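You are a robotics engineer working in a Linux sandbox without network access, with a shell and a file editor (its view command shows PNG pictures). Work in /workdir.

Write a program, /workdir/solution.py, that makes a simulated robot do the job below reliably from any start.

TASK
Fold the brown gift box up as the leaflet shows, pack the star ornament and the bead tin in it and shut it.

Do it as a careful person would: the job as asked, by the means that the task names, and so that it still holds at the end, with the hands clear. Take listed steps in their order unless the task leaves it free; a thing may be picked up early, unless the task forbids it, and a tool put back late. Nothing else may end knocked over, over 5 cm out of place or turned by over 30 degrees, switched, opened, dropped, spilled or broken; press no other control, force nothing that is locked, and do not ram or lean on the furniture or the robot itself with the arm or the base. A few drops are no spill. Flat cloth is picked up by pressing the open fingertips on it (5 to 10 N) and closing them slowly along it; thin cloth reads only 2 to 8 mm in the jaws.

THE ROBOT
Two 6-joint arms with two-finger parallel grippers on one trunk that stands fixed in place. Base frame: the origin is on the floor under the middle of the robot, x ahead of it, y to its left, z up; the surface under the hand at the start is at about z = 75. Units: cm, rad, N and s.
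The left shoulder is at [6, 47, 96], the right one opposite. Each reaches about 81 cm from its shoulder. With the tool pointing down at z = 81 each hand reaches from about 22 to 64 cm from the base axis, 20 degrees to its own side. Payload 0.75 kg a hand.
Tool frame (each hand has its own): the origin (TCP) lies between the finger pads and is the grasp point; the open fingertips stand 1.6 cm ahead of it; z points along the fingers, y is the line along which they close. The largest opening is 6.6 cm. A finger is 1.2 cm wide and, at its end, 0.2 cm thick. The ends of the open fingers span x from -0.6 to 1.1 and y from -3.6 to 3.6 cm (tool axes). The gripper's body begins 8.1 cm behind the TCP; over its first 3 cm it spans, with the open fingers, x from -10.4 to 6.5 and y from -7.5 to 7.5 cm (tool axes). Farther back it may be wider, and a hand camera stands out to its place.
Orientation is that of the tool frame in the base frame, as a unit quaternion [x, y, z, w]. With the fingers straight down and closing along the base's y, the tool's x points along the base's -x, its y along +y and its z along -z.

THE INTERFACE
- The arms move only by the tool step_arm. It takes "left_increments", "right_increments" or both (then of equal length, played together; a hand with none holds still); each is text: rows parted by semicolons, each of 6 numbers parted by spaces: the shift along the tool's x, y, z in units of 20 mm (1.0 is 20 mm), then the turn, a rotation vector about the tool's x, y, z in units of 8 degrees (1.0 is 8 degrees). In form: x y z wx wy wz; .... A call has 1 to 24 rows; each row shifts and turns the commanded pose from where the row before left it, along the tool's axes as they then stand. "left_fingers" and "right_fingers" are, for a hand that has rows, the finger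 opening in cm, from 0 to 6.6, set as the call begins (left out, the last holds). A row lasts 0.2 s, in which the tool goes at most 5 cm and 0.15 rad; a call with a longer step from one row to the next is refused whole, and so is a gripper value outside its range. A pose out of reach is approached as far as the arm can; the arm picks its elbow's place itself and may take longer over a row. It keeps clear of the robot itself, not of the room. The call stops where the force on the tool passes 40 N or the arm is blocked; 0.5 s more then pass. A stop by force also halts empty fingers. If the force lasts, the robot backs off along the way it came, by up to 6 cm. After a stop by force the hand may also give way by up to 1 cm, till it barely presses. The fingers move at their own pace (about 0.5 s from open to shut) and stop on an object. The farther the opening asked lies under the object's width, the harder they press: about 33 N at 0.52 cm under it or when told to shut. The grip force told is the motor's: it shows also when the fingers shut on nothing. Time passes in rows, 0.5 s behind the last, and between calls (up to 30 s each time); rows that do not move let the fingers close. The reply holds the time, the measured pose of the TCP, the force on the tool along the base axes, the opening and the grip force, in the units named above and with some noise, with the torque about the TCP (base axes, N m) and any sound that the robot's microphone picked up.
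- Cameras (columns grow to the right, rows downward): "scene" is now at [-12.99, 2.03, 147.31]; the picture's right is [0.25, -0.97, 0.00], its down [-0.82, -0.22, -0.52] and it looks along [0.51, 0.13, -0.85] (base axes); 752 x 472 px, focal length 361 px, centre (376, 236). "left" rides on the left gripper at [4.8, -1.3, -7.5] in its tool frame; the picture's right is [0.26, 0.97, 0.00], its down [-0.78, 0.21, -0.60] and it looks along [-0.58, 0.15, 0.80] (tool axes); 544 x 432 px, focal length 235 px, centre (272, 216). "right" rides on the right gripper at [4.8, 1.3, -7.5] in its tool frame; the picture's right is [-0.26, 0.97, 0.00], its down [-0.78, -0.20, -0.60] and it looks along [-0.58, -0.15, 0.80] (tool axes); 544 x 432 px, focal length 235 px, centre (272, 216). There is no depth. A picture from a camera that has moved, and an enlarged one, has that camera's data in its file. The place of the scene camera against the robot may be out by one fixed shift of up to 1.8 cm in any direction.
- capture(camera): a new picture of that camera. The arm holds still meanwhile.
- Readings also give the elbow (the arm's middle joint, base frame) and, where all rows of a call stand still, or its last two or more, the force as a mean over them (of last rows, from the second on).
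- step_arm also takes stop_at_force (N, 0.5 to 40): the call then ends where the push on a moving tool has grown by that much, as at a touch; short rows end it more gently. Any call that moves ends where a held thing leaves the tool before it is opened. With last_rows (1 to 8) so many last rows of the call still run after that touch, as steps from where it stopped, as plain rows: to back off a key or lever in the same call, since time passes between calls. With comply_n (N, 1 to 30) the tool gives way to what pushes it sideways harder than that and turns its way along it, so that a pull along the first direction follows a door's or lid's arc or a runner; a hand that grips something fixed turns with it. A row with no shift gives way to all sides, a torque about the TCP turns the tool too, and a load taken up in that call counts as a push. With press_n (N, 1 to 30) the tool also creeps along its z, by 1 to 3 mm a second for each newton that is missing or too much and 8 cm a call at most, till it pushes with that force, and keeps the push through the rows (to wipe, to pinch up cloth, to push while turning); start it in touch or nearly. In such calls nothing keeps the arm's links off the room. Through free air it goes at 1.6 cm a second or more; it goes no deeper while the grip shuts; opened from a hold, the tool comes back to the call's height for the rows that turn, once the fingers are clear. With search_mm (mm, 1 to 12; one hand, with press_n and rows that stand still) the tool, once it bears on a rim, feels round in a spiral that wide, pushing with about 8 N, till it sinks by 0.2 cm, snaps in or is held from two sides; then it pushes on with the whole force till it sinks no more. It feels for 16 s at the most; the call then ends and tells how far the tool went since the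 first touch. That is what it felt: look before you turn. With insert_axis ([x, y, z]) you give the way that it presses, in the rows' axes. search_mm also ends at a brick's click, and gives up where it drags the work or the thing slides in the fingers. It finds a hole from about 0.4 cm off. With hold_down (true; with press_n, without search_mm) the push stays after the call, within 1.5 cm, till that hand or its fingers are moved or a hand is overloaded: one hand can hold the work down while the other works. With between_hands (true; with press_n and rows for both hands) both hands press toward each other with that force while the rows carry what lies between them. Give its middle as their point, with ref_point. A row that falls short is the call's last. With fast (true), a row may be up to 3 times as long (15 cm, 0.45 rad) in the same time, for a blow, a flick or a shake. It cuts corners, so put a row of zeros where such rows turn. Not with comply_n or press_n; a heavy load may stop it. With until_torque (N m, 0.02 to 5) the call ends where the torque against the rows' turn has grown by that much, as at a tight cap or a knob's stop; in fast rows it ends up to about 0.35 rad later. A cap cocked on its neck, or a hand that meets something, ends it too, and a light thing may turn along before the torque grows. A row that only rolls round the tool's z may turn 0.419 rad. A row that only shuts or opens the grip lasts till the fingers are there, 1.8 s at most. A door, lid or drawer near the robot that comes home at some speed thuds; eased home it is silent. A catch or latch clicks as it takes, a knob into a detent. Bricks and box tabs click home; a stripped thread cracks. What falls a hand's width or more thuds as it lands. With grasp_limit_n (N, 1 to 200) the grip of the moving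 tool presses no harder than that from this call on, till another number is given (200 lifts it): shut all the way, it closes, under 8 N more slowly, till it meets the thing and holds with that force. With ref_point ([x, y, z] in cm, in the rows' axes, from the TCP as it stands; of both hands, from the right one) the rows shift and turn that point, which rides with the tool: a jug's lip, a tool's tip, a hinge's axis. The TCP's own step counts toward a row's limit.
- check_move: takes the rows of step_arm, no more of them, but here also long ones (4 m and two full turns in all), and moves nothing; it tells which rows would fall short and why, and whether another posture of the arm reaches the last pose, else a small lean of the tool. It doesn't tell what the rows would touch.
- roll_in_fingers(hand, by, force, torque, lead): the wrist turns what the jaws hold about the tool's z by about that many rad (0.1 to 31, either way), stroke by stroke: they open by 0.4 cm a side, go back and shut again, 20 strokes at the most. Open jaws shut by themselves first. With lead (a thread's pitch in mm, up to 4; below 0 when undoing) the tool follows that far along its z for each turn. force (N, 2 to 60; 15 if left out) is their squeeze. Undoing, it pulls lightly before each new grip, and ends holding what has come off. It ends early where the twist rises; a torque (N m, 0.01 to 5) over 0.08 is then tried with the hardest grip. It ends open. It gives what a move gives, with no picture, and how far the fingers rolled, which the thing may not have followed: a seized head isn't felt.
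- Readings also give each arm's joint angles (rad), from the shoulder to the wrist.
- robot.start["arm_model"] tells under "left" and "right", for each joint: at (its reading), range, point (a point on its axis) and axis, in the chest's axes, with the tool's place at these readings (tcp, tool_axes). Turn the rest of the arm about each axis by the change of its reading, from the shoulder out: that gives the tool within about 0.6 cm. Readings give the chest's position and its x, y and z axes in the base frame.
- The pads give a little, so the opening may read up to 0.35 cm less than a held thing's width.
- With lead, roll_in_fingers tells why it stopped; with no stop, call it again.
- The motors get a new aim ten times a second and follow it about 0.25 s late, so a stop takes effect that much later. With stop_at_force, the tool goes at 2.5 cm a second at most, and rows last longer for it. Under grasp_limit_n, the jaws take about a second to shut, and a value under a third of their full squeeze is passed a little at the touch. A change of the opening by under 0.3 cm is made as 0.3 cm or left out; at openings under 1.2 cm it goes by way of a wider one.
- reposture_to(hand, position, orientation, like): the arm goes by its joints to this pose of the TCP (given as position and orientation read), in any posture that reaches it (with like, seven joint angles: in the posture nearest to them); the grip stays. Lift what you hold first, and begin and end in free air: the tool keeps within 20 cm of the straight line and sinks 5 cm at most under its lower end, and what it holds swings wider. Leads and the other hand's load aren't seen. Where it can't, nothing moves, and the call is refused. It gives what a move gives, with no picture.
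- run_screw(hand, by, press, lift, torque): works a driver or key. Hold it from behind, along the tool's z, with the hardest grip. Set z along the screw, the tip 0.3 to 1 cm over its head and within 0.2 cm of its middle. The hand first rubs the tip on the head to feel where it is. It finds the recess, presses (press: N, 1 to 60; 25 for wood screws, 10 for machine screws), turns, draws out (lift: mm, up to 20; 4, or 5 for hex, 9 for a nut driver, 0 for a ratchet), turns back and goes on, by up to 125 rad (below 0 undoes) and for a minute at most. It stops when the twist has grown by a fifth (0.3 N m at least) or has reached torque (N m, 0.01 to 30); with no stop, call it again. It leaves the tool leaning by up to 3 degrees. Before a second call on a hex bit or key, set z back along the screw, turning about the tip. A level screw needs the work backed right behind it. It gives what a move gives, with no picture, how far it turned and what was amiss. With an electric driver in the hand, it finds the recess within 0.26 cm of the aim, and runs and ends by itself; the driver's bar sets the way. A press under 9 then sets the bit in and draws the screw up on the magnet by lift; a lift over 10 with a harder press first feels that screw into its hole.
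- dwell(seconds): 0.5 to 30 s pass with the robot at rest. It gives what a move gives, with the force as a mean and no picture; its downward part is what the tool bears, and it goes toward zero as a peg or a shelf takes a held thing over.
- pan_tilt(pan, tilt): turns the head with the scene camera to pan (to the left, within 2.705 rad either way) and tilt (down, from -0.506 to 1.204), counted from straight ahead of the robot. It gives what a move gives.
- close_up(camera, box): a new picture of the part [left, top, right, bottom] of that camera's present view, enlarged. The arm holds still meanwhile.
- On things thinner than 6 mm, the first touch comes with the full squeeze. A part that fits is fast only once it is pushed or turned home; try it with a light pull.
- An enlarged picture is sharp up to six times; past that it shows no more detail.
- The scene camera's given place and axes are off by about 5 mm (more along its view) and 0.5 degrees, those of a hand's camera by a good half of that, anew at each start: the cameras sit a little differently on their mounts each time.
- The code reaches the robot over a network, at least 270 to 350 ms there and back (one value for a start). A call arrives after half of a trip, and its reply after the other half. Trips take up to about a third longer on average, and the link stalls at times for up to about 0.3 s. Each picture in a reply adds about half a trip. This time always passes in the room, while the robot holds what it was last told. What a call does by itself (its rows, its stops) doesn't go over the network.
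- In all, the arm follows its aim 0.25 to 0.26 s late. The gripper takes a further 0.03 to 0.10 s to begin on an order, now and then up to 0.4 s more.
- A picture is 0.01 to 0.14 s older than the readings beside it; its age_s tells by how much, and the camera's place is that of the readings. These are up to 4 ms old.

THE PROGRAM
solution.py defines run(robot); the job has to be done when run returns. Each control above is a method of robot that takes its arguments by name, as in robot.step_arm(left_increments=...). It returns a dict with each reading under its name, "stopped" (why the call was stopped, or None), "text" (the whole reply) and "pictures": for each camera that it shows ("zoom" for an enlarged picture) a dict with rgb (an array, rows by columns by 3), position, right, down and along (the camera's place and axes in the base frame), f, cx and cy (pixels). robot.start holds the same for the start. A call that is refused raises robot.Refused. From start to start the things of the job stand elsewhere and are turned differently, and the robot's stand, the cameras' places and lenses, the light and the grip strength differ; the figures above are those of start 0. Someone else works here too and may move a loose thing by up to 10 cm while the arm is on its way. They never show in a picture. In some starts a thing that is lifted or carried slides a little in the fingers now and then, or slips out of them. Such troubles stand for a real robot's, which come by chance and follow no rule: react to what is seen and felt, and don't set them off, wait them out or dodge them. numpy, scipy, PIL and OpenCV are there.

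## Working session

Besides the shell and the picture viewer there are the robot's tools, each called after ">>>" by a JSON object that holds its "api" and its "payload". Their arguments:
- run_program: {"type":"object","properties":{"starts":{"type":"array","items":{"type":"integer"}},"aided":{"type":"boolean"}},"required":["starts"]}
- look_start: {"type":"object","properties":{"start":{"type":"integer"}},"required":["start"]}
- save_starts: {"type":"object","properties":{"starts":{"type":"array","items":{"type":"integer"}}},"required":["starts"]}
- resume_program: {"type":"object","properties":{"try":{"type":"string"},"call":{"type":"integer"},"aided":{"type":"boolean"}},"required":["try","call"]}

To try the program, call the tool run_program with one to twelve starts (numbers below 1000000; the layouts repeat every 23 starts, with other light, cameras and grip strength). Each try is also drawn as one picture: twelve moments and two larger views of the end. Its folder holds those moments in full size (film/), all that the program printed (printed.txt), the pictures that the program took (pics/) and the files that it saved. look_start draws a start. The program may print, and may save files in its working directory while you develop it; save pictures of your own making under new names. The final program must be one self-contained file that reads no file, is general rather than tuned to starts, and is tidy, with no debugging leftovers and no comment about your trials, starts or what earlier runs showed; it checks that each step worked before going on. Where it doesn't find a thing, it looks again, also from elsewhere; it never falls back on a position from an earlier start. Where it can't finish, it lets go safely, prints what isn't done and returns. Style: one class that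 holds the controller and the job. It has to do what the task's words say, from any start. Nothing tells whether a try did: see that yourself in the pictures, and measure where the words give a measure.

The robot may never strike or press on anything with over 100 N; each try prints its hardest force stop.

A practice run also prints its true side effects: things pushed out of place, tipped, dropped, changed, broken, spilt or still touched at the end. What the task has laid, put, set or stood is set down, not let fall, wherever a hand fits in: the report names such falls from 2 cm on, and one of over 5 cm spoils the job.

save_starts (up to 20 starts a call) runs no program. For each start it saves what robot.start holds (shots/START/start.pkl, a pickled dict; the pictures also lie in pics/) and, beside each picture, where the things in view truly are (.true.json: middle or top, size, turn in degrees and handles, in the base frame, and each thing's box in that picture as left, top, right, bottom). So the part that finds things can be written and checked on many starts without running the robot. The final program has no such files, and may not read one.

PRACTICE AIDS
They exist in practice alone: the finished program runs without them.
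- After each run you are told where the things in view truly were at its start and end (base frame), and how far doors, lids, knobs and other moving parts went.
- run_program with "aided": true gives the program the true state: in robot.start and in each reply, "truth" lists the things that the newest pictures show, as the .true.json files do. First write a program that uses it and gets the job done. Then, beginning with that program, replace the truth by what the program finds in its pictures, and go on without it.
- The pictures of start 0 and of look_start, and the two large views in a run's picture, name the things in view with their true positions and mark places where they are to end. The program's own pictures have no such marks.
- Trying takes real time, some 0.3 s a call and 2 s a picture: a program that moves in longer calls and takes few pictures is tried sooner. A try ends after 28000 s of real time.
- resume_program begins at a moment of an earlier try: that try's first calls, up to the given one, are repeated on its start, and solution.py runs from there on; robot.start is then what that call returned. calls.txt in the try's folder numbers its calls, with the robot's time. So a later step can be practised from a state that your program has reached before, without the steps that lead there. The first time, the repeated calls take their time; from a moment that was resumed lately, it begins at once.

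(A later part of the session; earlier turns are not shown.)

```bash
cd /workdir && cat src/a_geometry.py src/b2_pictures.py
```

```text
"""Fold the gift box, pack the star ornament and the bead tin in it, and shut it.

Lengths are in cm, forces in N, joint angles in rad, all other angles in degrees.
Poses are 4x4 matrices. The box frame lies on the mat under the middle of the base,
its y toward the front wall. A tip frame lies between the ends of the fingers and has
the tool's axes, give or take a half turn. All paths are tip frames in the box frame.
"""
import re
from functools import partial
from types import SimpleNamespace as Record

import cv2
import numpy as np
from scipy.spatial.distance import cdist
from scipy.spatial.transform import Rotation

# ---------------------------------------------------------------------------- poses and margins

BARRED = 20  # the cost of what cannot be done


def shift(x=0., y=0., z=0.):
    offset = np.stack(np.broadcast_arrays(x, y, z), -1)
    pose = np.tile(np.eye(4), offset.shape[:-1] + (1, 1))
    pose[..., :3, 3] = offset
    return pose


def sin(degrees):
    return np.sin(np.radians(degrees))


def cos(degrees):
    return np.cos(np.radians(degrees))


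def turn(axis, degrees):
    i, j = (axis + 1) % 3, (axis + 2) % 3
    pose = np.tile(np.eye(4), np.shape(degrees) + (1, 1))
    pose[..., i, i] = pose[..., j, j] = cos(degrees)
    pose[..., j, i], pose[..., i, j] = sin(degrees), -sin(degrees)
    return pose


def rx(degrees):
    return turn(0, degrees)


def ry(degrees):
    return turn(1, degrees)


def rz(degrees):
    return turn(2, degrees)


def twist(offset, rotation_vector):
    pose = shift(*offset)
    pose[:3, :3] = Rotation.from_rotvec(rotation_vector).as_matrix()
    return pose


def rotation_between(a, b):
    return Rotation.from_matrix(a[:3, :3].T @ b[:3, :3]).as_rotvec()


def blend(a, b, part):
    pose = a @ twist((0, 0, 0), part * rotation_between(a, b))
    pose[:3, 3] += part * (b[:3, 3] - a[:3, 3])
    return pose


def inverse(pose):
    return np.linalg.inv(pose)


def apply(pose, points):
    return np.asarray(points, float) @ np.swapaxes(pose[..., :3, :3], -1, -2) + pose[..., None, :3, 3]


def unit(vectors):
    return vectors / (np.linalg.norm(vectors, axis=-1, keepdims=True) + 1e-9)


def grid(*axes):
    return np.stack([axis.ravel() for axis in np.meshgrid(*axes, indexing='ij')], -1).astype(float)


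def lying(places, height):
    """The poses of things that lie at (x, y, yaw)."""
    return shift(places[..., 0], places[..., 1], height) @ rz(places[..., 2])


def place_of(pose):
    return np.array([pose[0, 3], pose[1, 3], np.degrees(np.arctan2(pose[1, 0], pose[0, 0]))])


def block(low, high, pose=np.eye(4)):
    return inverse(pose), np.array(low, float), np.array(high, float)


def clearance(centres, radii, blocks):
    """The least gap between a set of balls (the last axis but one) and any of the blocks."""
    points, gap = centres.reshape(-1, 3).T, np.full(centres.size // 3, 99.)
    for frame, low, high in blocks:
        beyond = np.abs(frame[:3, :3] @ points + (frame[:3, 3] - (low + high) / 2)[:, None]) - (high - low)[:, None] / 2
        gap = np.minimum(gap, np.linalg.norm(np.maximum(beyond, 0), axis=0) + np.minimum(beyond.max(0), 0))
    return (gap.reshape(centres.shape[:-1]) - radii).min(-1)


def shortfall(value, wanted):
    """A cost that rises as a margin sinks below what is wanted, and jumps where it is gone."""
    return 3 * np.clip(1 - value / wanted, 0, 1) ** 2 + np.where(value < 0, BARRED - 10 * value / wanted, 0)


# ---------------------------------------------------------------------------- the robot

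HANDS = ('left', 'right')
SHOULDER = {'left': np.array([6., 47., 96.]), 'right': np.array([6., -47., 96.])}
UPPER_ARM, FOREARM, HAND_LENGTH, CRANK = 30.585, 30., 19.98, .1958
JOINT_RANGE = np.array([(-3.05, 3.05), (-1.81, 1.22), (.2, 3.1), (-3.05, 3.05), (.24, 2.199), (-3.05, 3.05)])
JOINT_STIFFNESS = np.array([95, 230, 180, 55, 80, 20]) * 100.  # N cm per rad
WIDE = 6.6
DOWN = ry(180)
TIP_TO_TOOL = shift(-.38, 0, -1.6)
TIP_HALF_WIDTH = .53
PARKED = {'left': shift(26, 42, 104) @ DOWN, 'right': shift(26, -42, 104) @ DOWN}
# Balls (x, y, z, radius) in the tool frame that enclose the gripper's body and a shut finger.
BODY = np.array([(0, y, -9.6, 2) for y in (-6, -3, 0, 3, 6)]
                + [(4.8, 0, -7.7, 2), (-4, 0, -10.5, 2.6), (-8, 0, -10.5, 2.6),
                   (0, 0, -13, 3), (0, 0, -16.5, 3.3), (0, 0, -20, 3.5)])
FINGER = np.array([(.3, .7, -6, 1.6), (.3, .5, -3.5, 1.1), (.35, .3, -1.2, .8), (.38, .1, 1, .6)])
FOREARM_RADIUS = 3.8
ARM_GUARD = 1.5  # the robot lets the balls of two arms come no nearer


def forward(hand, joints):
    """The frames of the six joints, then that of the tool."""
    q = np.moveaxis(np.degrees(joints), -1, 0)
    crank = np.degrees(CRANK)
    links = (shift(*SHOULDER[hand]) @ rz(q[0]), ry(q[1] + crank), shift(z=UPPER_ARM) @ ry(q[2] - crank),
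             shift(z=FOREARM) @ rz(q[3]), ry(q[4]), rz(q[5]), shift(z=HAND_LENGTH))
    frames = [links[0]]
    for link in links[1:]:
        frames.append(frames[-1] @ link)
    return frames


def joint_axes(hand, joints):
    frames = forward(hand, joints)
    axes = [frame[:3, axis] for frame, axis in zip(frames, (2, 1, 1, 2, 1, 2))]
    return np.array([frame[:3, 3] for frame in frames[:6]]), np.array(axes)


def backward(hand, tool):
    """The joint angles for a tool pose, and by how much the arm could still stretch."""
    wrist = tool[..., :3, 3] - HAND_LENGTH * tool[..., :3, 2] - SHOULDER[hand]
    span = np.linalg.norm(wrist, axis=-1)
    slack = UPPER_ARM + FOREARM - span
    span = np.clip(span, 1, UPPER_ARM + FOREARM - 1e-6)
    slope = np.arctan2(np.hypot(wrist[..., 0], wrist[..., 1]), wrist[..., 2])
    upper = slope - np.arccos((UPPER_ARM ** 2 + span ** 2 - FOREARM ** 2) / (2 * UPPER_ARM * span))
    fore = slope + np.arccos((FOREARM ** 2 + span ** 2 - UPPER_ARM ** 2) / (2 * FOREARM * span))
    waist = np.arctan2(wrist[..., 1], wrist[..., 0])
    x, y, z = np.moveaxis(tool[..., :3, :3], (-2, -1), (0, 1))
    x, y = np.cos(waist) * x + np.sin(waist) * y, np.cos(waist) * y - np.sin(waist) * x
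    x, z = np.cos(fore) * x - np.sin(fore) * z, np.sin(fore) * x + np.cos(fore) * z
    return np.stack([waist, upper - CRANK, fore - upper + CRANK, np.arctan2(y[2], x[2]),
                     np.arccos(np.clip(z[2], -1, 1)), np.arctan2(z[1], -z[0])], -1), slack


def joint_margin(joints):
    """How far the joints are from their stops and the wrist from being straight; the elbow counts as slack."""
    margins = np.minimum(joints - JOINT_RANGE[:, 0], JOINT_RANGE[:, 1] - joints)
    return np.min([margins[..., joint] for joint in (0, 1, 3, 4, 5)], 0)


def increments(poses):
    """The rows of step_arm that lead from each pose to the next."""
    rows = (np.r_[(inverse(a) @ b)[:3, 3] / 2, np.degrees(rotation_between(a, b)) / 8] for a, b in zip(poses, poses[1:]))
    return ';'.join(' '.join(f'{number:.5f}' for number in row) for row in rows)


def hand_balls(opening):
    finger = FINGER + (0, opening / 2, 0, 0)
    return np.vstack([BODY, np.stack([finger, finger * (1, -1, 1, 1)], 1).reshape(-1, 4)])


def arm_balls(hand, tool, opening):
    """The centres and radii of balls that enclose a hand and its forearm."""
    balls = hand_balls(opening)
    elbow, wrist = (frame[..., None, :3, 3] for frame in forward(hand, backward(hand, tool)[0])[2:4])
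    forearm = wrist + (elbow - wrist) * np.linspace(.2, 1, 5)[:, None]
    return np.concatenate([forearm, apply(tool, balls[:, :3])], -2), np.r_[[FOREARM_RADIUS] * 5, balls[:, 3]]


def arm_gaps(mine, theirs):
    """The least gap between each of one arm's paths and each of the other's, both given as balls."""
    (centres, radii), (others, other_radii) = mine, theirs
    gaps = []
    for path in centres:
        distances = cdist(path.reshape(-1, 3), others.reshape(-1, 3)).reshape(path.shape[:2] + others.shape[:3])
        gaps.append(((distances.min(0) - radii[:, None, None, None]).min(0) - other_radii).min((1, 2)))
    return np.array(gaps)


# ---------------------------------------------------------------------------- the box

MAT_HEIGHT, CARD = 75., .3
TABLE = block((0, -199, 0), (199, 199, MAT_HEIGHT))
SIDES = {'right': -1, 'left': 1}


def box_panels():
    """Each panel has its hinge on its own x axis and runs out along y; `end` is the way of x toward its free end."""
    panels = {}

    def add(name, parent, heading, distance, outline, end=0):
        outline = np.array(outline, float)
        outline = outline * (end, 1) if end else np.vstack([outline, outline[::-1] * (-1, 1)])
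        panels[name] = Record(parent=parent, hinge=rz(heading) @ shift(y=distance), end=end,
                              outline=outline[::end or 1], length=outline[:, 1].max(),
                              chain=(panels[parent].chain if parent else ()) + (name,))

    add('base', None, 0, 0, [(7.65, -8.15), (7.65, 8.15)])
    add('front', 'base', 0, 8.15, [(7.65, 0), (7.8, .45), (7.8, 5.11)])
    add('top', 'front', 0, 5.11, [(7.35, 0), (7.35, .68)])
    add('inner', 'top', 0, .68, [(7.35, 0), (7.1, 4.88), (5.85, 4.88), (5.7, 5.18), (2.55, 5.18), (2.4, 4.88)])
    add('back', 'base', 180, 8.15, [(7.65, 0), (7.65, 5.11)])
    add('lid', 'back', 0, 5.11, [(7.25, 0), (7.25, 15.24)])
    add('flap', 'lid', 0, 15.24, [(6.8, 0), (5.6, 4.17)])
    for side, sign in SIDES.items():
        add(f'{side} side', 'base', -90 * sign, 7.65, [(7.83, 0), (7.83, 5.12)])
        add(f'{side} front ear', f'{side} side', 90 * sign, 7.82,
            [(.28, 0), (4.9, 0), (4.9, 4.08), (3.85, 6.01), (.28, 6.01)], sign)
        add(f'{side} back ear', f'{side} side', -90 * sign, 7.82,
            [(.28, 0), (4.9, 0), (4.9, 3.78), (3.9, 5.7), (.28, 5.7)], -sign)
        add(f'{side} wing', 'lid', 90 * sign, 7.18,
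            [(.54, 0), (14.54, 0), (12.84, 4.37), (5.15, 4.37), (3.24, 3.34), (1.69, 2.17), (.7, 1.02)], sign)
    return panels


PANELS = box_panels()
NAMES = list(PANELS)
# OUTLINES holds the corners of all panels; CARRIES[i, j] tells whether crease j moves panel i.
OUTLINES = np.array([np.pad(p.outline, ((0, 12 - len(p.outline)), (0, 0)), 'edge') for p in PANELS.values()])
CARRIES = np.array([[name in panel.chain for name in NAMES] for panel in PANELS.values()])


def carried_by(creases):
    return CARRIES[:, [NAMES.index(name) for name in creases]].any(1)


def panel_frame(name, shape):
    """The frame of a panel in the box frame; `shape` holds the angles of the creases."""
    frame = shift(z=CARD / 2)
    for link in PANELS[name].chain[1:]:
        frame = frame @ PANELS[link].hinge @ rx(shape.get(link, 0.))
    return frame


def panel_frames(shape):
    frames = {'base': shift(z=CARD / 2)}
    for name in NAMES[1:]:
        frames[name] = frames[PANELS[name].parent] @ PANELS[name].hinge @ rx(shape.get(name, 0.))
    return np.array(list(frames.values()))


def panel_blocks(shape, pose=np.eye(4), but=()):
    return [block((*panel.outline.min(0), -CARD / 2), (*panel.outline.max(0), CARD / 2), pose @ frame)
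            for (name, panel), frame in zip(PANELS.items(), panel_frames(shape)) if name not in but]


def outline_pieces(length=1.5):
    """The outlines of all panels, cut into short straight pieces."""
    pieces = []
    for index, (name, panel) in enumerate(PANELS.items()):
        hinges = [inverse(child.hinge) for child in PANELS.values() if child.parent == name]
        hinges += [np.eye(4)] if panel.parent else []
        for start, end in zip(panel.outline, np.roll(panel.outline, -1, 0)):
            size = np.linalg.norm(end - start)
            count = round(size / length) or int(size > .6)
            for k in range(count):
                centre = np.r_[start + (end - start) * (k + .5) / count, 0]
                crease = any(abs(apply(hinge, [centre])[0, 1]) < .1 for hinge in hinges)
                pieces.append((index, centre, np.r_[end - start, 0] / size, size / count, crease))
    panel, centre, along, size, crease = map(np.array, zip(*pieces))
    return Record(panel=panel, centre=centre, along=along, outward=np.cross(along, (0, 0, 1)), size=size, crease=crease)


PIECES = outline_pieces()


def rim_points(shape, inset=0.):
    """Points along the outlines of the panels, in the box frame."""
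    points = PIECES.centre - inset * PIECES.outward
    return apply(panel_frames(shape)[PIECES.panel], points[:, None])[:, 0]


# ---------------------------------------------------------------------------- pictures

# The outlines of the open fingers' ends in the right hand's picture, and the middles of their tips in the tool frame.
FINGER_OUTLINES = np.array([[(150, 211), (191, 185), (200, 203), (192, 245)], [(385, 149), (342, 146), (342, 168), (362, 206)]], float)
FINGER_TIPS = np.array([(.38, -3.33, 1.6), (.38, 3.33, 1.6)])


def ramp(values, zero, one):
    return np.clip((values - zero) / (one - zero), 0, 1)


def develop(camera, picture):
    """A picture's geometry, and maps of its brightness and of the colours that matter."""
    rgb = cv2.GaussianBlur(picture['rgb'].astype(np.float32), (0, 0), .7) + 4
    red, green, blue = np.moveaxis(np.log(rgb), -1, 0)
    warm, yellow = red - green, red - blue
    grey = ramp(np.abs(warm), .24, .16) * ramp(np.abs(yellow), .3, .2)
    robot = cv2.morphologyEx(((grey > .5) | (rgb.max(-1) < 36)).astype(np.uint8), cv2.MORPH_OPEN, np.ones((5, 5)))
    pose = shift(*picture['position'])
    pose[:3, :3] = np.column_stack([picture[axis] for axis in ('right', 'down', 'along')])
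    return Record(camera=camera, pose=pose, focus=picture['f'], centre=np.array([picture['cx'], picture['cy']]) - .5,
                  size=rgb.shape[1::-1], light=rgb.mean(-1), warmth=rgb[..., 0] - rgb[..., 1],
                  card=ramp(yellow, .18, .28) * ramp(warm, -.08, .02) * ramp(warm, .55, .42),
                  green=ramp(warm, -.14, -.26) * ramp(green - blue, -.05, .05),
                  silver=grey * ramp(rgb.mean(-1), 70, 105), red=ramp(warm, .4, .6) * ramp(green - blue, .45, .3),
                  open=1 - cv2.dilate(robot, np.ones((7, 7))).astype(np.float32))


def project(view, to_camera, points):
    local = apply(to_camera, points)
    return view.centre + view.focus * local[..., :2] / np.maximum(local[..., 2:], .01)


def sample(image, seen):
    if not seen.size:
        return np.zeros(seen.shape[:-1], np.float32)
    flat = np.clip(seen, -9, 9999).astype(np.float32).reshape(len(seen), -1, 2)
    return cv2.remap(image, flat, None, cv2.INTER_LINEAR).reshape(seen.shape[:-1])


def clip_near(outline, near=1.):
    """The part of a polygon that lies in front of the camera."""
    kept = []
    for a, b in zip(outline, np.roll(outline, -1, 0)):
        if a[2] > near:
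            kept.append(a)
        if (a[2] > near) != (b[2] > near):
            kept.append(a + (b - a) * (near - a[2]) / (b[2] - a[2]))
    return np.array(kept)


def first_hit(frames, eye, points, own):
    """How far behind each point its line of sight first meets another panel than its own."""
    to_panel = inverse(frames)
    start, end = apply(to_panel, [eye]), apply(to_panel, points)
    part = (np.sign(start[..., 2]) * CARD / 2 - start[..., 2]) / (end[..., 2] - start[..., 2] + 1e-9)
    x, y = np.moveaxis((start + (end - start) * part[..., None])[..., None, :2], -1, 0)
    a, b = OUTLINES[:, None], np.roll(OUTLINES, -1, 1)[:, None]
    crossed = ((a[..., 1] > y) != (b[..., 1] > y)) & (
        x < a[..., 0] + (b[..., 0] - a[..., 0]) * (y - a[..., 1]) / (b[..., 1] - a[..., 1] + 1e-9))
    hit = (crossed.sum(-1) % 2 == 1) & (part > 0) & (np.arange(len(frames))[:, None] != own)
    return np.where(hit, (part - 1) * np.linalg.norm(points - eye, axis=1), np.inf).min(0)


def edge_scores(view, seen, bare, cut_face):
    """How much each line of pixels looks like the outer edge of a piece of card.

    Against the mat the colour tells. Against other card only the shading does, at both rims of the cut face.
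    """
    light, warmth, card, unmasked = (sample(image, seen).mean(-1) for image in (view.light, view.warmth, view.card, view.open))
    level = np.roll(light, 1, 1) + np.roll(light, -1, 1) + 20
    colour = np.maximum(0, (np.roll(warmth, 1, 1) - np.roll(warmth, -1, 1)) / level / .14)
    shade = np.abs(np.roll(light, 1, 1) - np.roll(light, -1, 1)) / level
    shade = shade / (shade + .035) * (1 - np.minimum(colour, 1)) * np.roll(card, 2, 1)
    inner_rim = np.take_along_axis(shade, np.maximum(np.arange(shade.shape[1]) - cut_face, 0), 1)
    score = np.where(bare[:, None], np.maximum(colour, .3 * (shade + inner_rim)), .6 * (shade + inner_rim)) * (unmasked > .9)
    score[:, :3] = score[:, -1:] = 0
    return score


def camera_mount(view):
    """The pose of a hand's camera in the tool frame, from where it shows the open fingers."""
    mirror = 1 if view.camera == 'right' else -1
    along = unit(np.array([-.5765, -.153 * mirror, .8027]))
    down = unit(np.cross(along, (-.2565 * mirror, .9665, 0)))
    mount = shift(4.82, 1.29 * mirror, -7.45)
    mount[:3, :3] = np.column_stack([np.cross(down, along), down, along])
    brightness, rows, sides = np.ascontiguousarray(np.log(view.light[:, ::mirror] + 6)), [], []
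    for outline, tip in zip(FINGER_OUTLINES, FINGER_TIPS * (1, mirror, 1)):
        rim = np.linspace(outline[:-1], outline[1:], 14)[2:-2]
        normal = unit(np.diff(outline, axis=0))[:, ::-1] * (1, -1)
        normal *= np.sign(((rim[0] - outline.mean(0)) * normal).sum(1))[:, None]
        offset = np.zeros(2)
        for span, step in ((22, 1), (1, .2)):
            offsets = offset + grid(*[np.arange(-span, span + .01, step)] * 2)[:, None, None]
            contrast = sample(brightness, offsets + rim + 1.5 * normal) - sample(brightness, offsets + rim - 1.5 * normal)
            offset = offsets[np.clip(contrast, 0, 1.2).mean((1, 2)).argmax(), 0, 0]
        column, row = outline[1:3].mean(0) + offset
        seen = (np.array([column if mirror > 0 else view.size[0] - 1 - column, row]) - view.centre) / view.focus
        ray = unit(mount[:3, :3] @ np.r_[seen, 1])
        rows.append(np.eye(3) - np.outer(ray, ray))
        sides.append(rows[-1] @ tip)
    mount[:3, 3] += np.clip(np.linalg.solve(sum(rows), sum(sides)) - mount[:3, 3], -.7, .7)
    return mount
```

```bash
cd /workdir && cat src/b_stages.py
```

```text
# ---------------------------------------------------------------------------- the things to pack

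BOARD_HEIGHT, THING_HEIGHT = .6, 1.7


def ring(radius, count, phase=0.):
    angles = phase + np.arange(count) * 360 / count
    return np.stack([radius * cos(angles), radius * sin(angles), np.full(count, THING_HEIGHT)], -1)


def marks(on, off):
    """Points of a top face that have the thing's colour and points that have not, with their weights."""
    on, off = np.vstack(on), np.vstack(off)
    return np.vstack([on, off]), np.r_[np.full(len(on), 1 / len(on)), np.full(len(off), -1 / len(off))]


# A point of the star lies on its y axis. `middle` is where the jaws meet, `seat` is the place in the box.
THINGS = {
    'star ornament': Record(
        colour='silver', turns=np.arange(0, 360, 72), middle=.55, width=(3.7, 5.7), seat=-3.3,
        marks=marks([ring(2.4, 5, 90), ring(1.9, 5, 81), ring(1.9, 5, 99), ring(1.2, 5, 126), ring(.6, 5)],
                    [ring(1.9, 5, 126), ring(2.4, 5, 74), ring(2.4, 5, 106), ring(3.2, 10, 90), ring(2.7, 5, 126)])),
    'bead tin': Record(
        colour='red', turns=np.arange(0, 180, 20), middle=0., width=(4.1, 5.2), seat=3.3,
        marks=marks([ring(1.85, 16), ring(2.2, 16, 11)], [ring(1.3, 16), ring(2.7, 16, 11)])),
}

# ---------------------------------------------------------------------------- the hands' paths
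#
# A path function gives tip frames. Its `way` holds the free choices (where along an edge, how far to
# lean), as single numbers when the path is run and as arrays when the planner weighs all of them.

CREASES = {'right side': rz(90) @ shift(y=7.65), 'left side': rz(-90) @ shift(y=7.65), 'inner': shift(y=13.5)}
LENGTHS = {'right side': 5.12, 'left side': 5.12, 'inner': 5.32}
ROLLED = ('front', 'top', 'inner')
EAR_BEND, WING_BEND, SIDE_BEND = 148, 158, 141
CURL = [(0, 8, 37), (0, 14, 46), (0, 18, 58), (0, 19, 72), (0, 19, 87)]
RAISE = [(12, 15, 79), (24, 15, 67), (36, 15, 55), (48, 15, 43)]
# The front, top and inner angles, the tool's lean, the jaws' opening, the push inward and downward.
ROLL = [(50, 3, 52, 45, 5.6, 0, 0), (68, 12, 52, 42, 5.2, 2, 0), (82, 16, 58, 34, 4.6, 2, 1), (86, 20, 70, 24, 4.4, 1, 2),
        (88, 20, 86, 15, 4., 1, 2), (88, 20, 103, 9, 3.2, 0, 3), (88, 22, 119, 4, 2.4, 0, 3),
        (89, 28, 128, 0, 1.8, 0, 2), (90, 40, 126, 0, 1.3, 0, 2), (90, 55, 125, 0, .9, 0, 0)]
# The tilt of the whole box, then the back, lid and flap angles.
TILT = 25
ERECT = [(0, back, 8, -7) for back in np.linspace(45, 91, 24)]
CREASE_LID = [(0, 85, 22, 0), (0, 72, 45, 0), (0, 66, 55, 0), (0, 52, 28, 0)]
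FOLD_FLAP = [(0, 41, 11, 30), (0, 39, 8, 60), (0, 36, 3, 90), (0, 33, 0, 120)]
LIFT_LID = [(0, 40, 4, 95), (0, 52, 8, 75), (0, 66, 10, 66)]
# The back and lid angles, how far up the lid the finger bears, the hand's slope and its push.
SWING = [(62, 12, 8.5, 23, 1.5), (78, 16, 6, 24, 2.5), (90, 18, 4.4, 24, 4), (91, 28, 4, 23, 6),
         (91, 40, 3.8, 30, 6), (91, 50, 3.7, 35, 5), (91, 60, 3.7, 40, 5)]
SWING_JAWS, TUCK_JAWS, TUCK_BEND, TUCK_SLOPE = 5.4, 3.4, 102, 50


def down(force):
    return np.array([0., 0., -force])


def face(angle):
    """The normal of a panel that has risen by this much from the front of the box; negative angles are for its back."""
    return np.array([0., -sin(angle), cos(angle)])


def pointing(lean, finger=0.):
    """Fingers down, the hand leaning toward x; the origin is at the finger that stands at y = `finger`."""
    return ry(lean) @ DOWN @ shift(y=-finger)


def back_off(tip, distance):
    return tip @ shift(z=-distance)


def above(tip, height):
    return shift(z=height) @ tip


def astride(name, way, across, height, roll=0., finger=0.):
    """The jaws square to a crease of the flat card, one finger `across` beyond it."""
    corner = shift(z=TIP_HALF_WIDTH * np.abs(sin(way.lean)))
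    return CREASES[name] @ shift(way.along, across, height) @ rx(roll) @ corner @ pointing(way.lean, finger)


def clasp(name, shape, along, out, lean, skew=0.):
    """The jaws on both faces of a panel."""
    return panel_frame(name, shape) @ shift(along, out) @ rx(skew - 90) @ pointing(lean)


def side_grip(name, way, angle, out=3.):
    return clasp(name, {name: angle}, way.along, out, way.lean, min(0, 133 - angle))


def ear_grip(name, way, angle, side=86.):
    """The jaws come down on an ear as if its side stood nearly upright, which it then will."""
    ear = PANELS[name]
    tip, upright = (clasp(name, {name: angle, ear.parent: slope}, 2.9 * ear.end, 3.4, ear.end * (90 + way.lean))
                    for slope in (side, max(side, 86)))
    return shift(*(tip - upright)[..., :3, 3].T) @ upright


def inner_grip(way, angles):
    shape = dict(zip(ROLLED, angles))
    return clasp('inner', shape, way.along, 3.2, way.lean, max(0, 45 - sum(angles)))


def front_push(way, angle, out=4.4):
    return panel_frame('front', {'front': angle}) @ shift(way.along, out, -.25) @ rx(-angle - 45) @ pointing(way.lean)


def rolling(way, front, top, inner, lean, opening, *_):
    """The inner finger on the inner wall, the outer one in front of the front wall."""
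    contact = panel_frame('inner', dict(front=front, top=top, inner=inner)) @ shift(way.along, 3.2, -CARD / 2)
    return contact @ rx(-front - top - inner - lean) @ pointing(way.lean, -opening / 2)


def over_ears(way, shape):
    """The open jaws on the sloping corners of both back ears."""
    corners = []
    for side in ('left', 'right'):
        name = f'{side} back ear'
        slope = np.linspace((3.9 * PANELS[name].end, 5.7, 0), (4.9 * PANELS[name].end, 3.78, 0), 40)
        slope = apply(panel_frame(name, shape), slope)
        corners.append(slope[np.abs(np.abs(slope[:, 0]) - 3.4).argmin()])
    return shift(*np.mean(corners, 0)) @ rx(way.lean) @ rz(90) @ DOWN


def finger_on(way, height):
    """Shut fingers on a spot, the hand leaning toward a heading and spun about its axis."""
    return (shift(way.x, way.y, height) @ rz(way.heading) @ ry(way.lean) @ rz(way.spin - way.heading) @ DOWN)


def front_grip(way, height=2.):
    return back_off(shift(way.along, 7.82, 2) @ pointing(way.lean), height - 2)


def tilted(tilt):
    """The box tipped up on its front edge."""
    return shift(y=8.3) @ rx(-tilt) @ shift(y=-8.3)


def lowering(back=0., lid=0., flap=0.):
    """The box sinks back from its tilt while the flap stays up, which begins to raise the back wall."""
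    tilt = max(0, TILT - back - .8 * lid)
    return [(tilt * (1 - k), back - 2 + (47 - back) * k, lid + (8 - lid) * min(1, 3 * k), flap - (7 + flap) * min(1, 4 * k))
            for k in np.linspace(0, 1, 24)]


def flap_grip(way, tilt, back, lid, flap):
    return tilted(tilt) @ clasp('flap', dict(back=back, lid=lid, flap=flap), way.along, 1.8, way.lean)


def wing_grip(name, way, shape, angle):
    end = PANELS[name].end
    return clasp(name, {**shape, name: angle}, 11.5 * end, 3.25, end * (90 - way.lean))


def thing_grip(thing, way, height=.35):
    """In the frame of the thing."""
    corner = height + TIP_HALF_WIDTH * np.abs(sin(way.lean))
    return rz(way.turn) @ shift(0, thing.middle, corner) @ pointing(way.lean)


def seated(thing, way, height=0.):
    return shift(thing.seat, -.2, CARD + height) @ rz(way.heading - way.turn) @ thing_grip(thing, way)


def top_press(way):
    return shift(way.along, 7.35, 5.6) @ rz(way.spin) @ DOWN


def front_press(way):
    return shift(way.along, 7.6, 5.55) @ rz(way.heading) @ rx(-50) @ DOWN


def lid_push(way, back, lid, out, slope, *_, gap=0.):
    """The upper finger on the lid, the lower one behind the back wall."""
    contact = panel_frame('lid', dict(back=back, lid=lid)) @ shift(0, out, -CARD / 2 - gap)
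    return shift(*contact[:3, 3]) @ rx(90 - slope) @ pointing(way.lean, SWING_JAWS / 2)


def tucking(way, name, lid, flap, out, slope=TUCK_SLOPE, gap=0.):
    """The lower finger on the flap, or the upper one on the lid."""
    contact = panel_frame(name, dict(back=90, lid=lid, flap=flap)) @ shift(0, out, -CARD / 2 - gap)
    finger = TUCK_JAWS / 2 if name == 'flap' else -TUCK_JAWS / 2
    return shift(*contact[:3, 3]) @ rx(slope - 90) @ pointing(way.lean, finger)


def tuck_force(lid, flap, out, rest):
    """The push that bends the flap from its rest; it aims at the lid's hinge, so that the lid stays."""
    frame = panel_frame('flap', dict(back=90, lid=lid, flap=flap))
    aim = unit(panel_frame('lid', dict(back=90))[:3, 3] - apply(frame, [(0, out, 0)])[0])
    return aim * .42 * max(0, flap - rest) / out / (aim @ frame[:3, 2])


# ---------------------------------------------------------------------------- the stages of the job


def task(path, cost, shape=None, touched=(), opening=1., slack=.5, **choices):
    """One hand's part in a stage: the tool frames of every way to do it, and what each costs by itself.

    The hand has to keep clear of a box of this `shape`, and to keep `slack` of its reach in reserve.
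    """
    choices['flip'] = (0, 180)
    values = grid(*choices.values())
    ways = Record(**dict(zip(choices, values.T)))
    tools = np.stack([tip @ rz(ways.flip) @ TIP_TO_TOOL for tip in path(ways)], 1)
    costs = cost(ways) + shortfall((apply(tools, BODY[:, :3])[..., 2] - BODY[:, 3]).min((1, 2)) - .5, 2.5)
    if shape is not None:
        balls = hand_balls(opening)[:-2]
        gap = clearance(apply(tools, balls[:, :3]), balls[:, 3], panel_blocks(shape, but=touched)).min(-1)
        costs += 3 * np.maximum(0, .9 - gap) + 10 * (gap < -.3)
    return Record(names=list(choices), values=values, tools=tools, costs=costs, opening=opening, slack=slack)


def way_of(task, lead, option):
    return Record(hand=HANDS[lead], index=(lead, option), **dict(zip(task.names, task.values[option])))


def plain(way):
    return np.abs(way.lean) / 25 + np.abs(getattr(way, 'along', 0)) / 12


def leans(limit, step=10):
    return np.arange(-limit, limit + 1, step)


def pressing(shape, xs, ys, height=CARD, slack=1., spins=(0, 45, 90, 135)):
    """A shut hand that bears on the card."""
    return task(lambda way: [back_off(finger_on(way, height), 3), finger_on(way, height)],
                lambda way: way.lean / 35 + np.abs(way.x) / 30, shape, ('base',), 0, slack,
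                x=xs, y=ys, lean=(4, 20, 34, 46), heading=range(0, 360, 45), spin=spins)


def holding_front(tilt=0):
    return task(lambda way: [front_grip(way, 6.5), front_grip(way), tilted(tilt) @ front_grip(way)], plain,
                along=(-4, 0, 4), lean=leans(40))


def carrying(name, angle):
    return task(lambda way: [back_off(side_grip(name, way, angle), 4.6), side_grip(name, way, angle)], plain,
                along=(-3, 0, 3), lean=leans(40, 20))


def fetching(thing, pose, shape=None):
    """Take a thing that lies at a pose in the box frame and, if the box's shape is given, set it down in the box."""
    def path(way):
        grip = pose @ thing_grip(thing, way)
        return [back_off(grip, 7), grip, above(grip, 6.2)] + ([seated(thing, way, 6.3), seated(thing, way)] if shape else [])

    return task(path, plain, shape, ('base',), 5.8, turn=thing.turns, lean=leans(40), heading=range(0, 360, 30))


def ear_task(name, shape):
    return task(lambda way: [back_off(ear_grip(name, way, shape.get(name, 0), 78), 4.6)]
                + [ear_grip(name, way, angle) for angle in np.linspace(shape.get(name, 0), EAR_BEND, 7)]
                + [back_off(ear_grip(name, way, 86), 4)], plain, lean=leans(24, 6))


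def wing_task(name, shape):
    return task(lambda way: [back_off(wing_grip(name, way, shape, shape.get(name, 0)), 4)]
                + [wing_grip(name, way, shape, angle) for angle in np.linspace(shape.get(name, 0), WING_BEND, 7)]
                + [back_off(wing_grip(name, way, shape, 90), 4)], lambda way: np.abs(way.lean - 24) / 12,
                shape, (name, 'flap', 'lid'), lean=(14, 19, 24, 30, 36))


def pinch_task(name, along, lean):
    return task(lambda way: [astride(name, way, 2, 5)] + [astride(name, way, -.5, .3, roll, -2.8) for roll in (-8, 20, 40)],
                plain, opening=6, slack=1.2, along=along, lean=lean)


def job_stages():
    """The stages in their order, each with the shape that the box then has and the tasks of the hands.

    One hand leads with the first task. The other does the second meanwhile, and a third once the first has ended.
    """
    stages, shape = {}, {}

    def add(key, *tasks, then=None):
        stages[key] = Record(shape=dict(shape), tasks=list(tasks), failures=[])
        shape.update(then or {})

    for name in ('right side', 'left side'):
        choices = dict(along=(-6, -3, 0, 3, 6), lean=leans(30, 7.5))
        add(('pinch', name), pinch_task(name, **choices), then={name: 80})
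        add(('bend', name), task(lambda way: [back_off(side_grip(name, way, 72), 4.6)]
                                 + [side_grip(name, way, angle, 2.5) for angle in np.linspace(72, SIDE_BEND, 5)], plain, **choices))
    for name in ('right back ear', 'left back ear'):
        add(('ear', name), ear_task(name, shape), pressing(shape, (-4, 4), (5, 11, 17)), then={name: 85})
    add(('pinch', 'inner'), pinch_task('inner', (-1.2, 0, 1.2), leans(30, 7.5)), then=dict(top=3, inner=30))
    for name in ('right front ear', 'left front ear'):
        add(('ear', name), ear_task(name, shape), pressing(shape, (-4, 4), (-22, -15, -3, 11)), then={name: 85})
    choices = dict(along=(-1, 0, 1), lean=leans(40, 8))
    add(('curl',), task(lambda way: [back_off(inner_grip(way, CURL[0]), 4.4)] + [inner_grip(way, k) for k in CURL[:3]], plain, **choices),
        then=dict(top=18, inner=58))
    add(('raise',), task(lambda way: [inner_grip(way, k) for k in (CURL[2], CURL[-1], RAISE[1], RAISE[-1])], plain, **choices),
        pressing(shape, (-3, 0, 3), (-4, 0)), then=dict(front=26, top=3, inner=52))
    add(('push',), task(lambda way: [front_push(way, 15, 8)] + [front_push(way, angle) for angle in (15, 50, 86)], plain,
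                        along=(-4, 0, 4), lean=leans(40)),
        pressing(shape, (-3, 0, 3), (-4, 0)), then=dict(front=49))
    add(('roll',), task(lambda way: [shift(y=2.5) @ rolling(way, *ROLL[0])] + [rolling(way, *k) for k in ROLL[1::2]]
                        + [above(rolling(way, *ROLL[-1]), -1)], plain,
                        {**shape, 'right side': 90, 'left side': 90}, (*ROLLED, 'right front ear', 'left front ear'), 3,
                        along=(-5, -2.5, 0, 2.5, 5), lean=leans(40)),
        task(lambda way: [above(over_ears(way, shape), 3), over_ears(way, shape)], plain, opening=WIDE, slack=1.5,
             lean=(-10, 0, 10, 20, 30)),
        pressing(None, (-6, -4, 4, 6), (7.5,), 5.8, 2.5, (45, 90, 135)),
        then={'front': 90, 'top': 90, 'inner': 90, 'right side': 90, 'left side': 90})
    for name in ('right back ear', 'left back ear'):
        add(('ear again', name), ear_task(name, shape), holding_front())
    add(('back',), task(lambda way: [back_off(flap_grip(way, *lowering()[0]), 7)]
                        + [flap_grip(way, *k) for k in lowering()[::7] + ERECT[11::12] + CREASE_LID[1:]], plain,
                        along=(-3, 0, 3), lean=leans(40)),
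        holding_front(TILT), then=dict(back=40, lid=10))
    for name in ('right wing', 'left wing'):
        add(('wing', name), wing_task(name, shape), holding_front(), then={name: 90})
    add(('flap',), task(lambda way: [back_off(flap_grip(way, 0, 41, 11, -9), 5), flap_grip(way, 0, 41, 11, -9)]
                        + [flap_grip(way, *k) for k in FOLD_FLAP + LIFT_LID[-1:]] + [back_off(flap_grip(way, 0, 44, 12, 68), 4)], plain,
                        {**shape, 'back': 35, 'lid': 5}, ('flap',), .3, along=(-4, -2, 0, 2, 4), lean=leans(40, 8)),
        holding_front(), then=dict(back=39, lid=13, flap=65))
    for name, thing in THINGS.items():
        add(('seat', name), task(lambda way: [seated(thing, way), seated(thing, way, 6)], plain, shape, ('base',), 5.8,
                                 turn=(0,), lean=leans(40), heading=range(0, 360, 30)))
    add(('shut',), task(lambda way: [back_off(lid_push(way, 37, 13, 11.5, 18, gap=1.2), 2.5)] + [lid_push(way, *k) for k in SWING[::2]], plain,
                        opening=SWING_JAWS, lean=leans(40)),
        task(lambda way: [top_press(way), front_press(way), shift(0, 4, 7) @ front_press(way)],
             lambda way: np.abs(way.heading) / 25, opening=0, along=(0,), heading=leans(30, 15), spin=(-60, 60)),
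        task(lambda way: [back_off(tucking(way, 'flap', 50, 65, 2.3), 3), tucking(way, 'flap', 50, TUCK_BEND, 2.3),
                          tucking(way, 'flap', 80, TUCK_BEND, 2.5), tucking(way, 'lid', 81, 0, 12.9, 75),
                          tucking(way, 'lid', 90, 0, 12.7, 90)], plain, opening=TUCK_JAWS, lean=leans(30)))
    return stages
```

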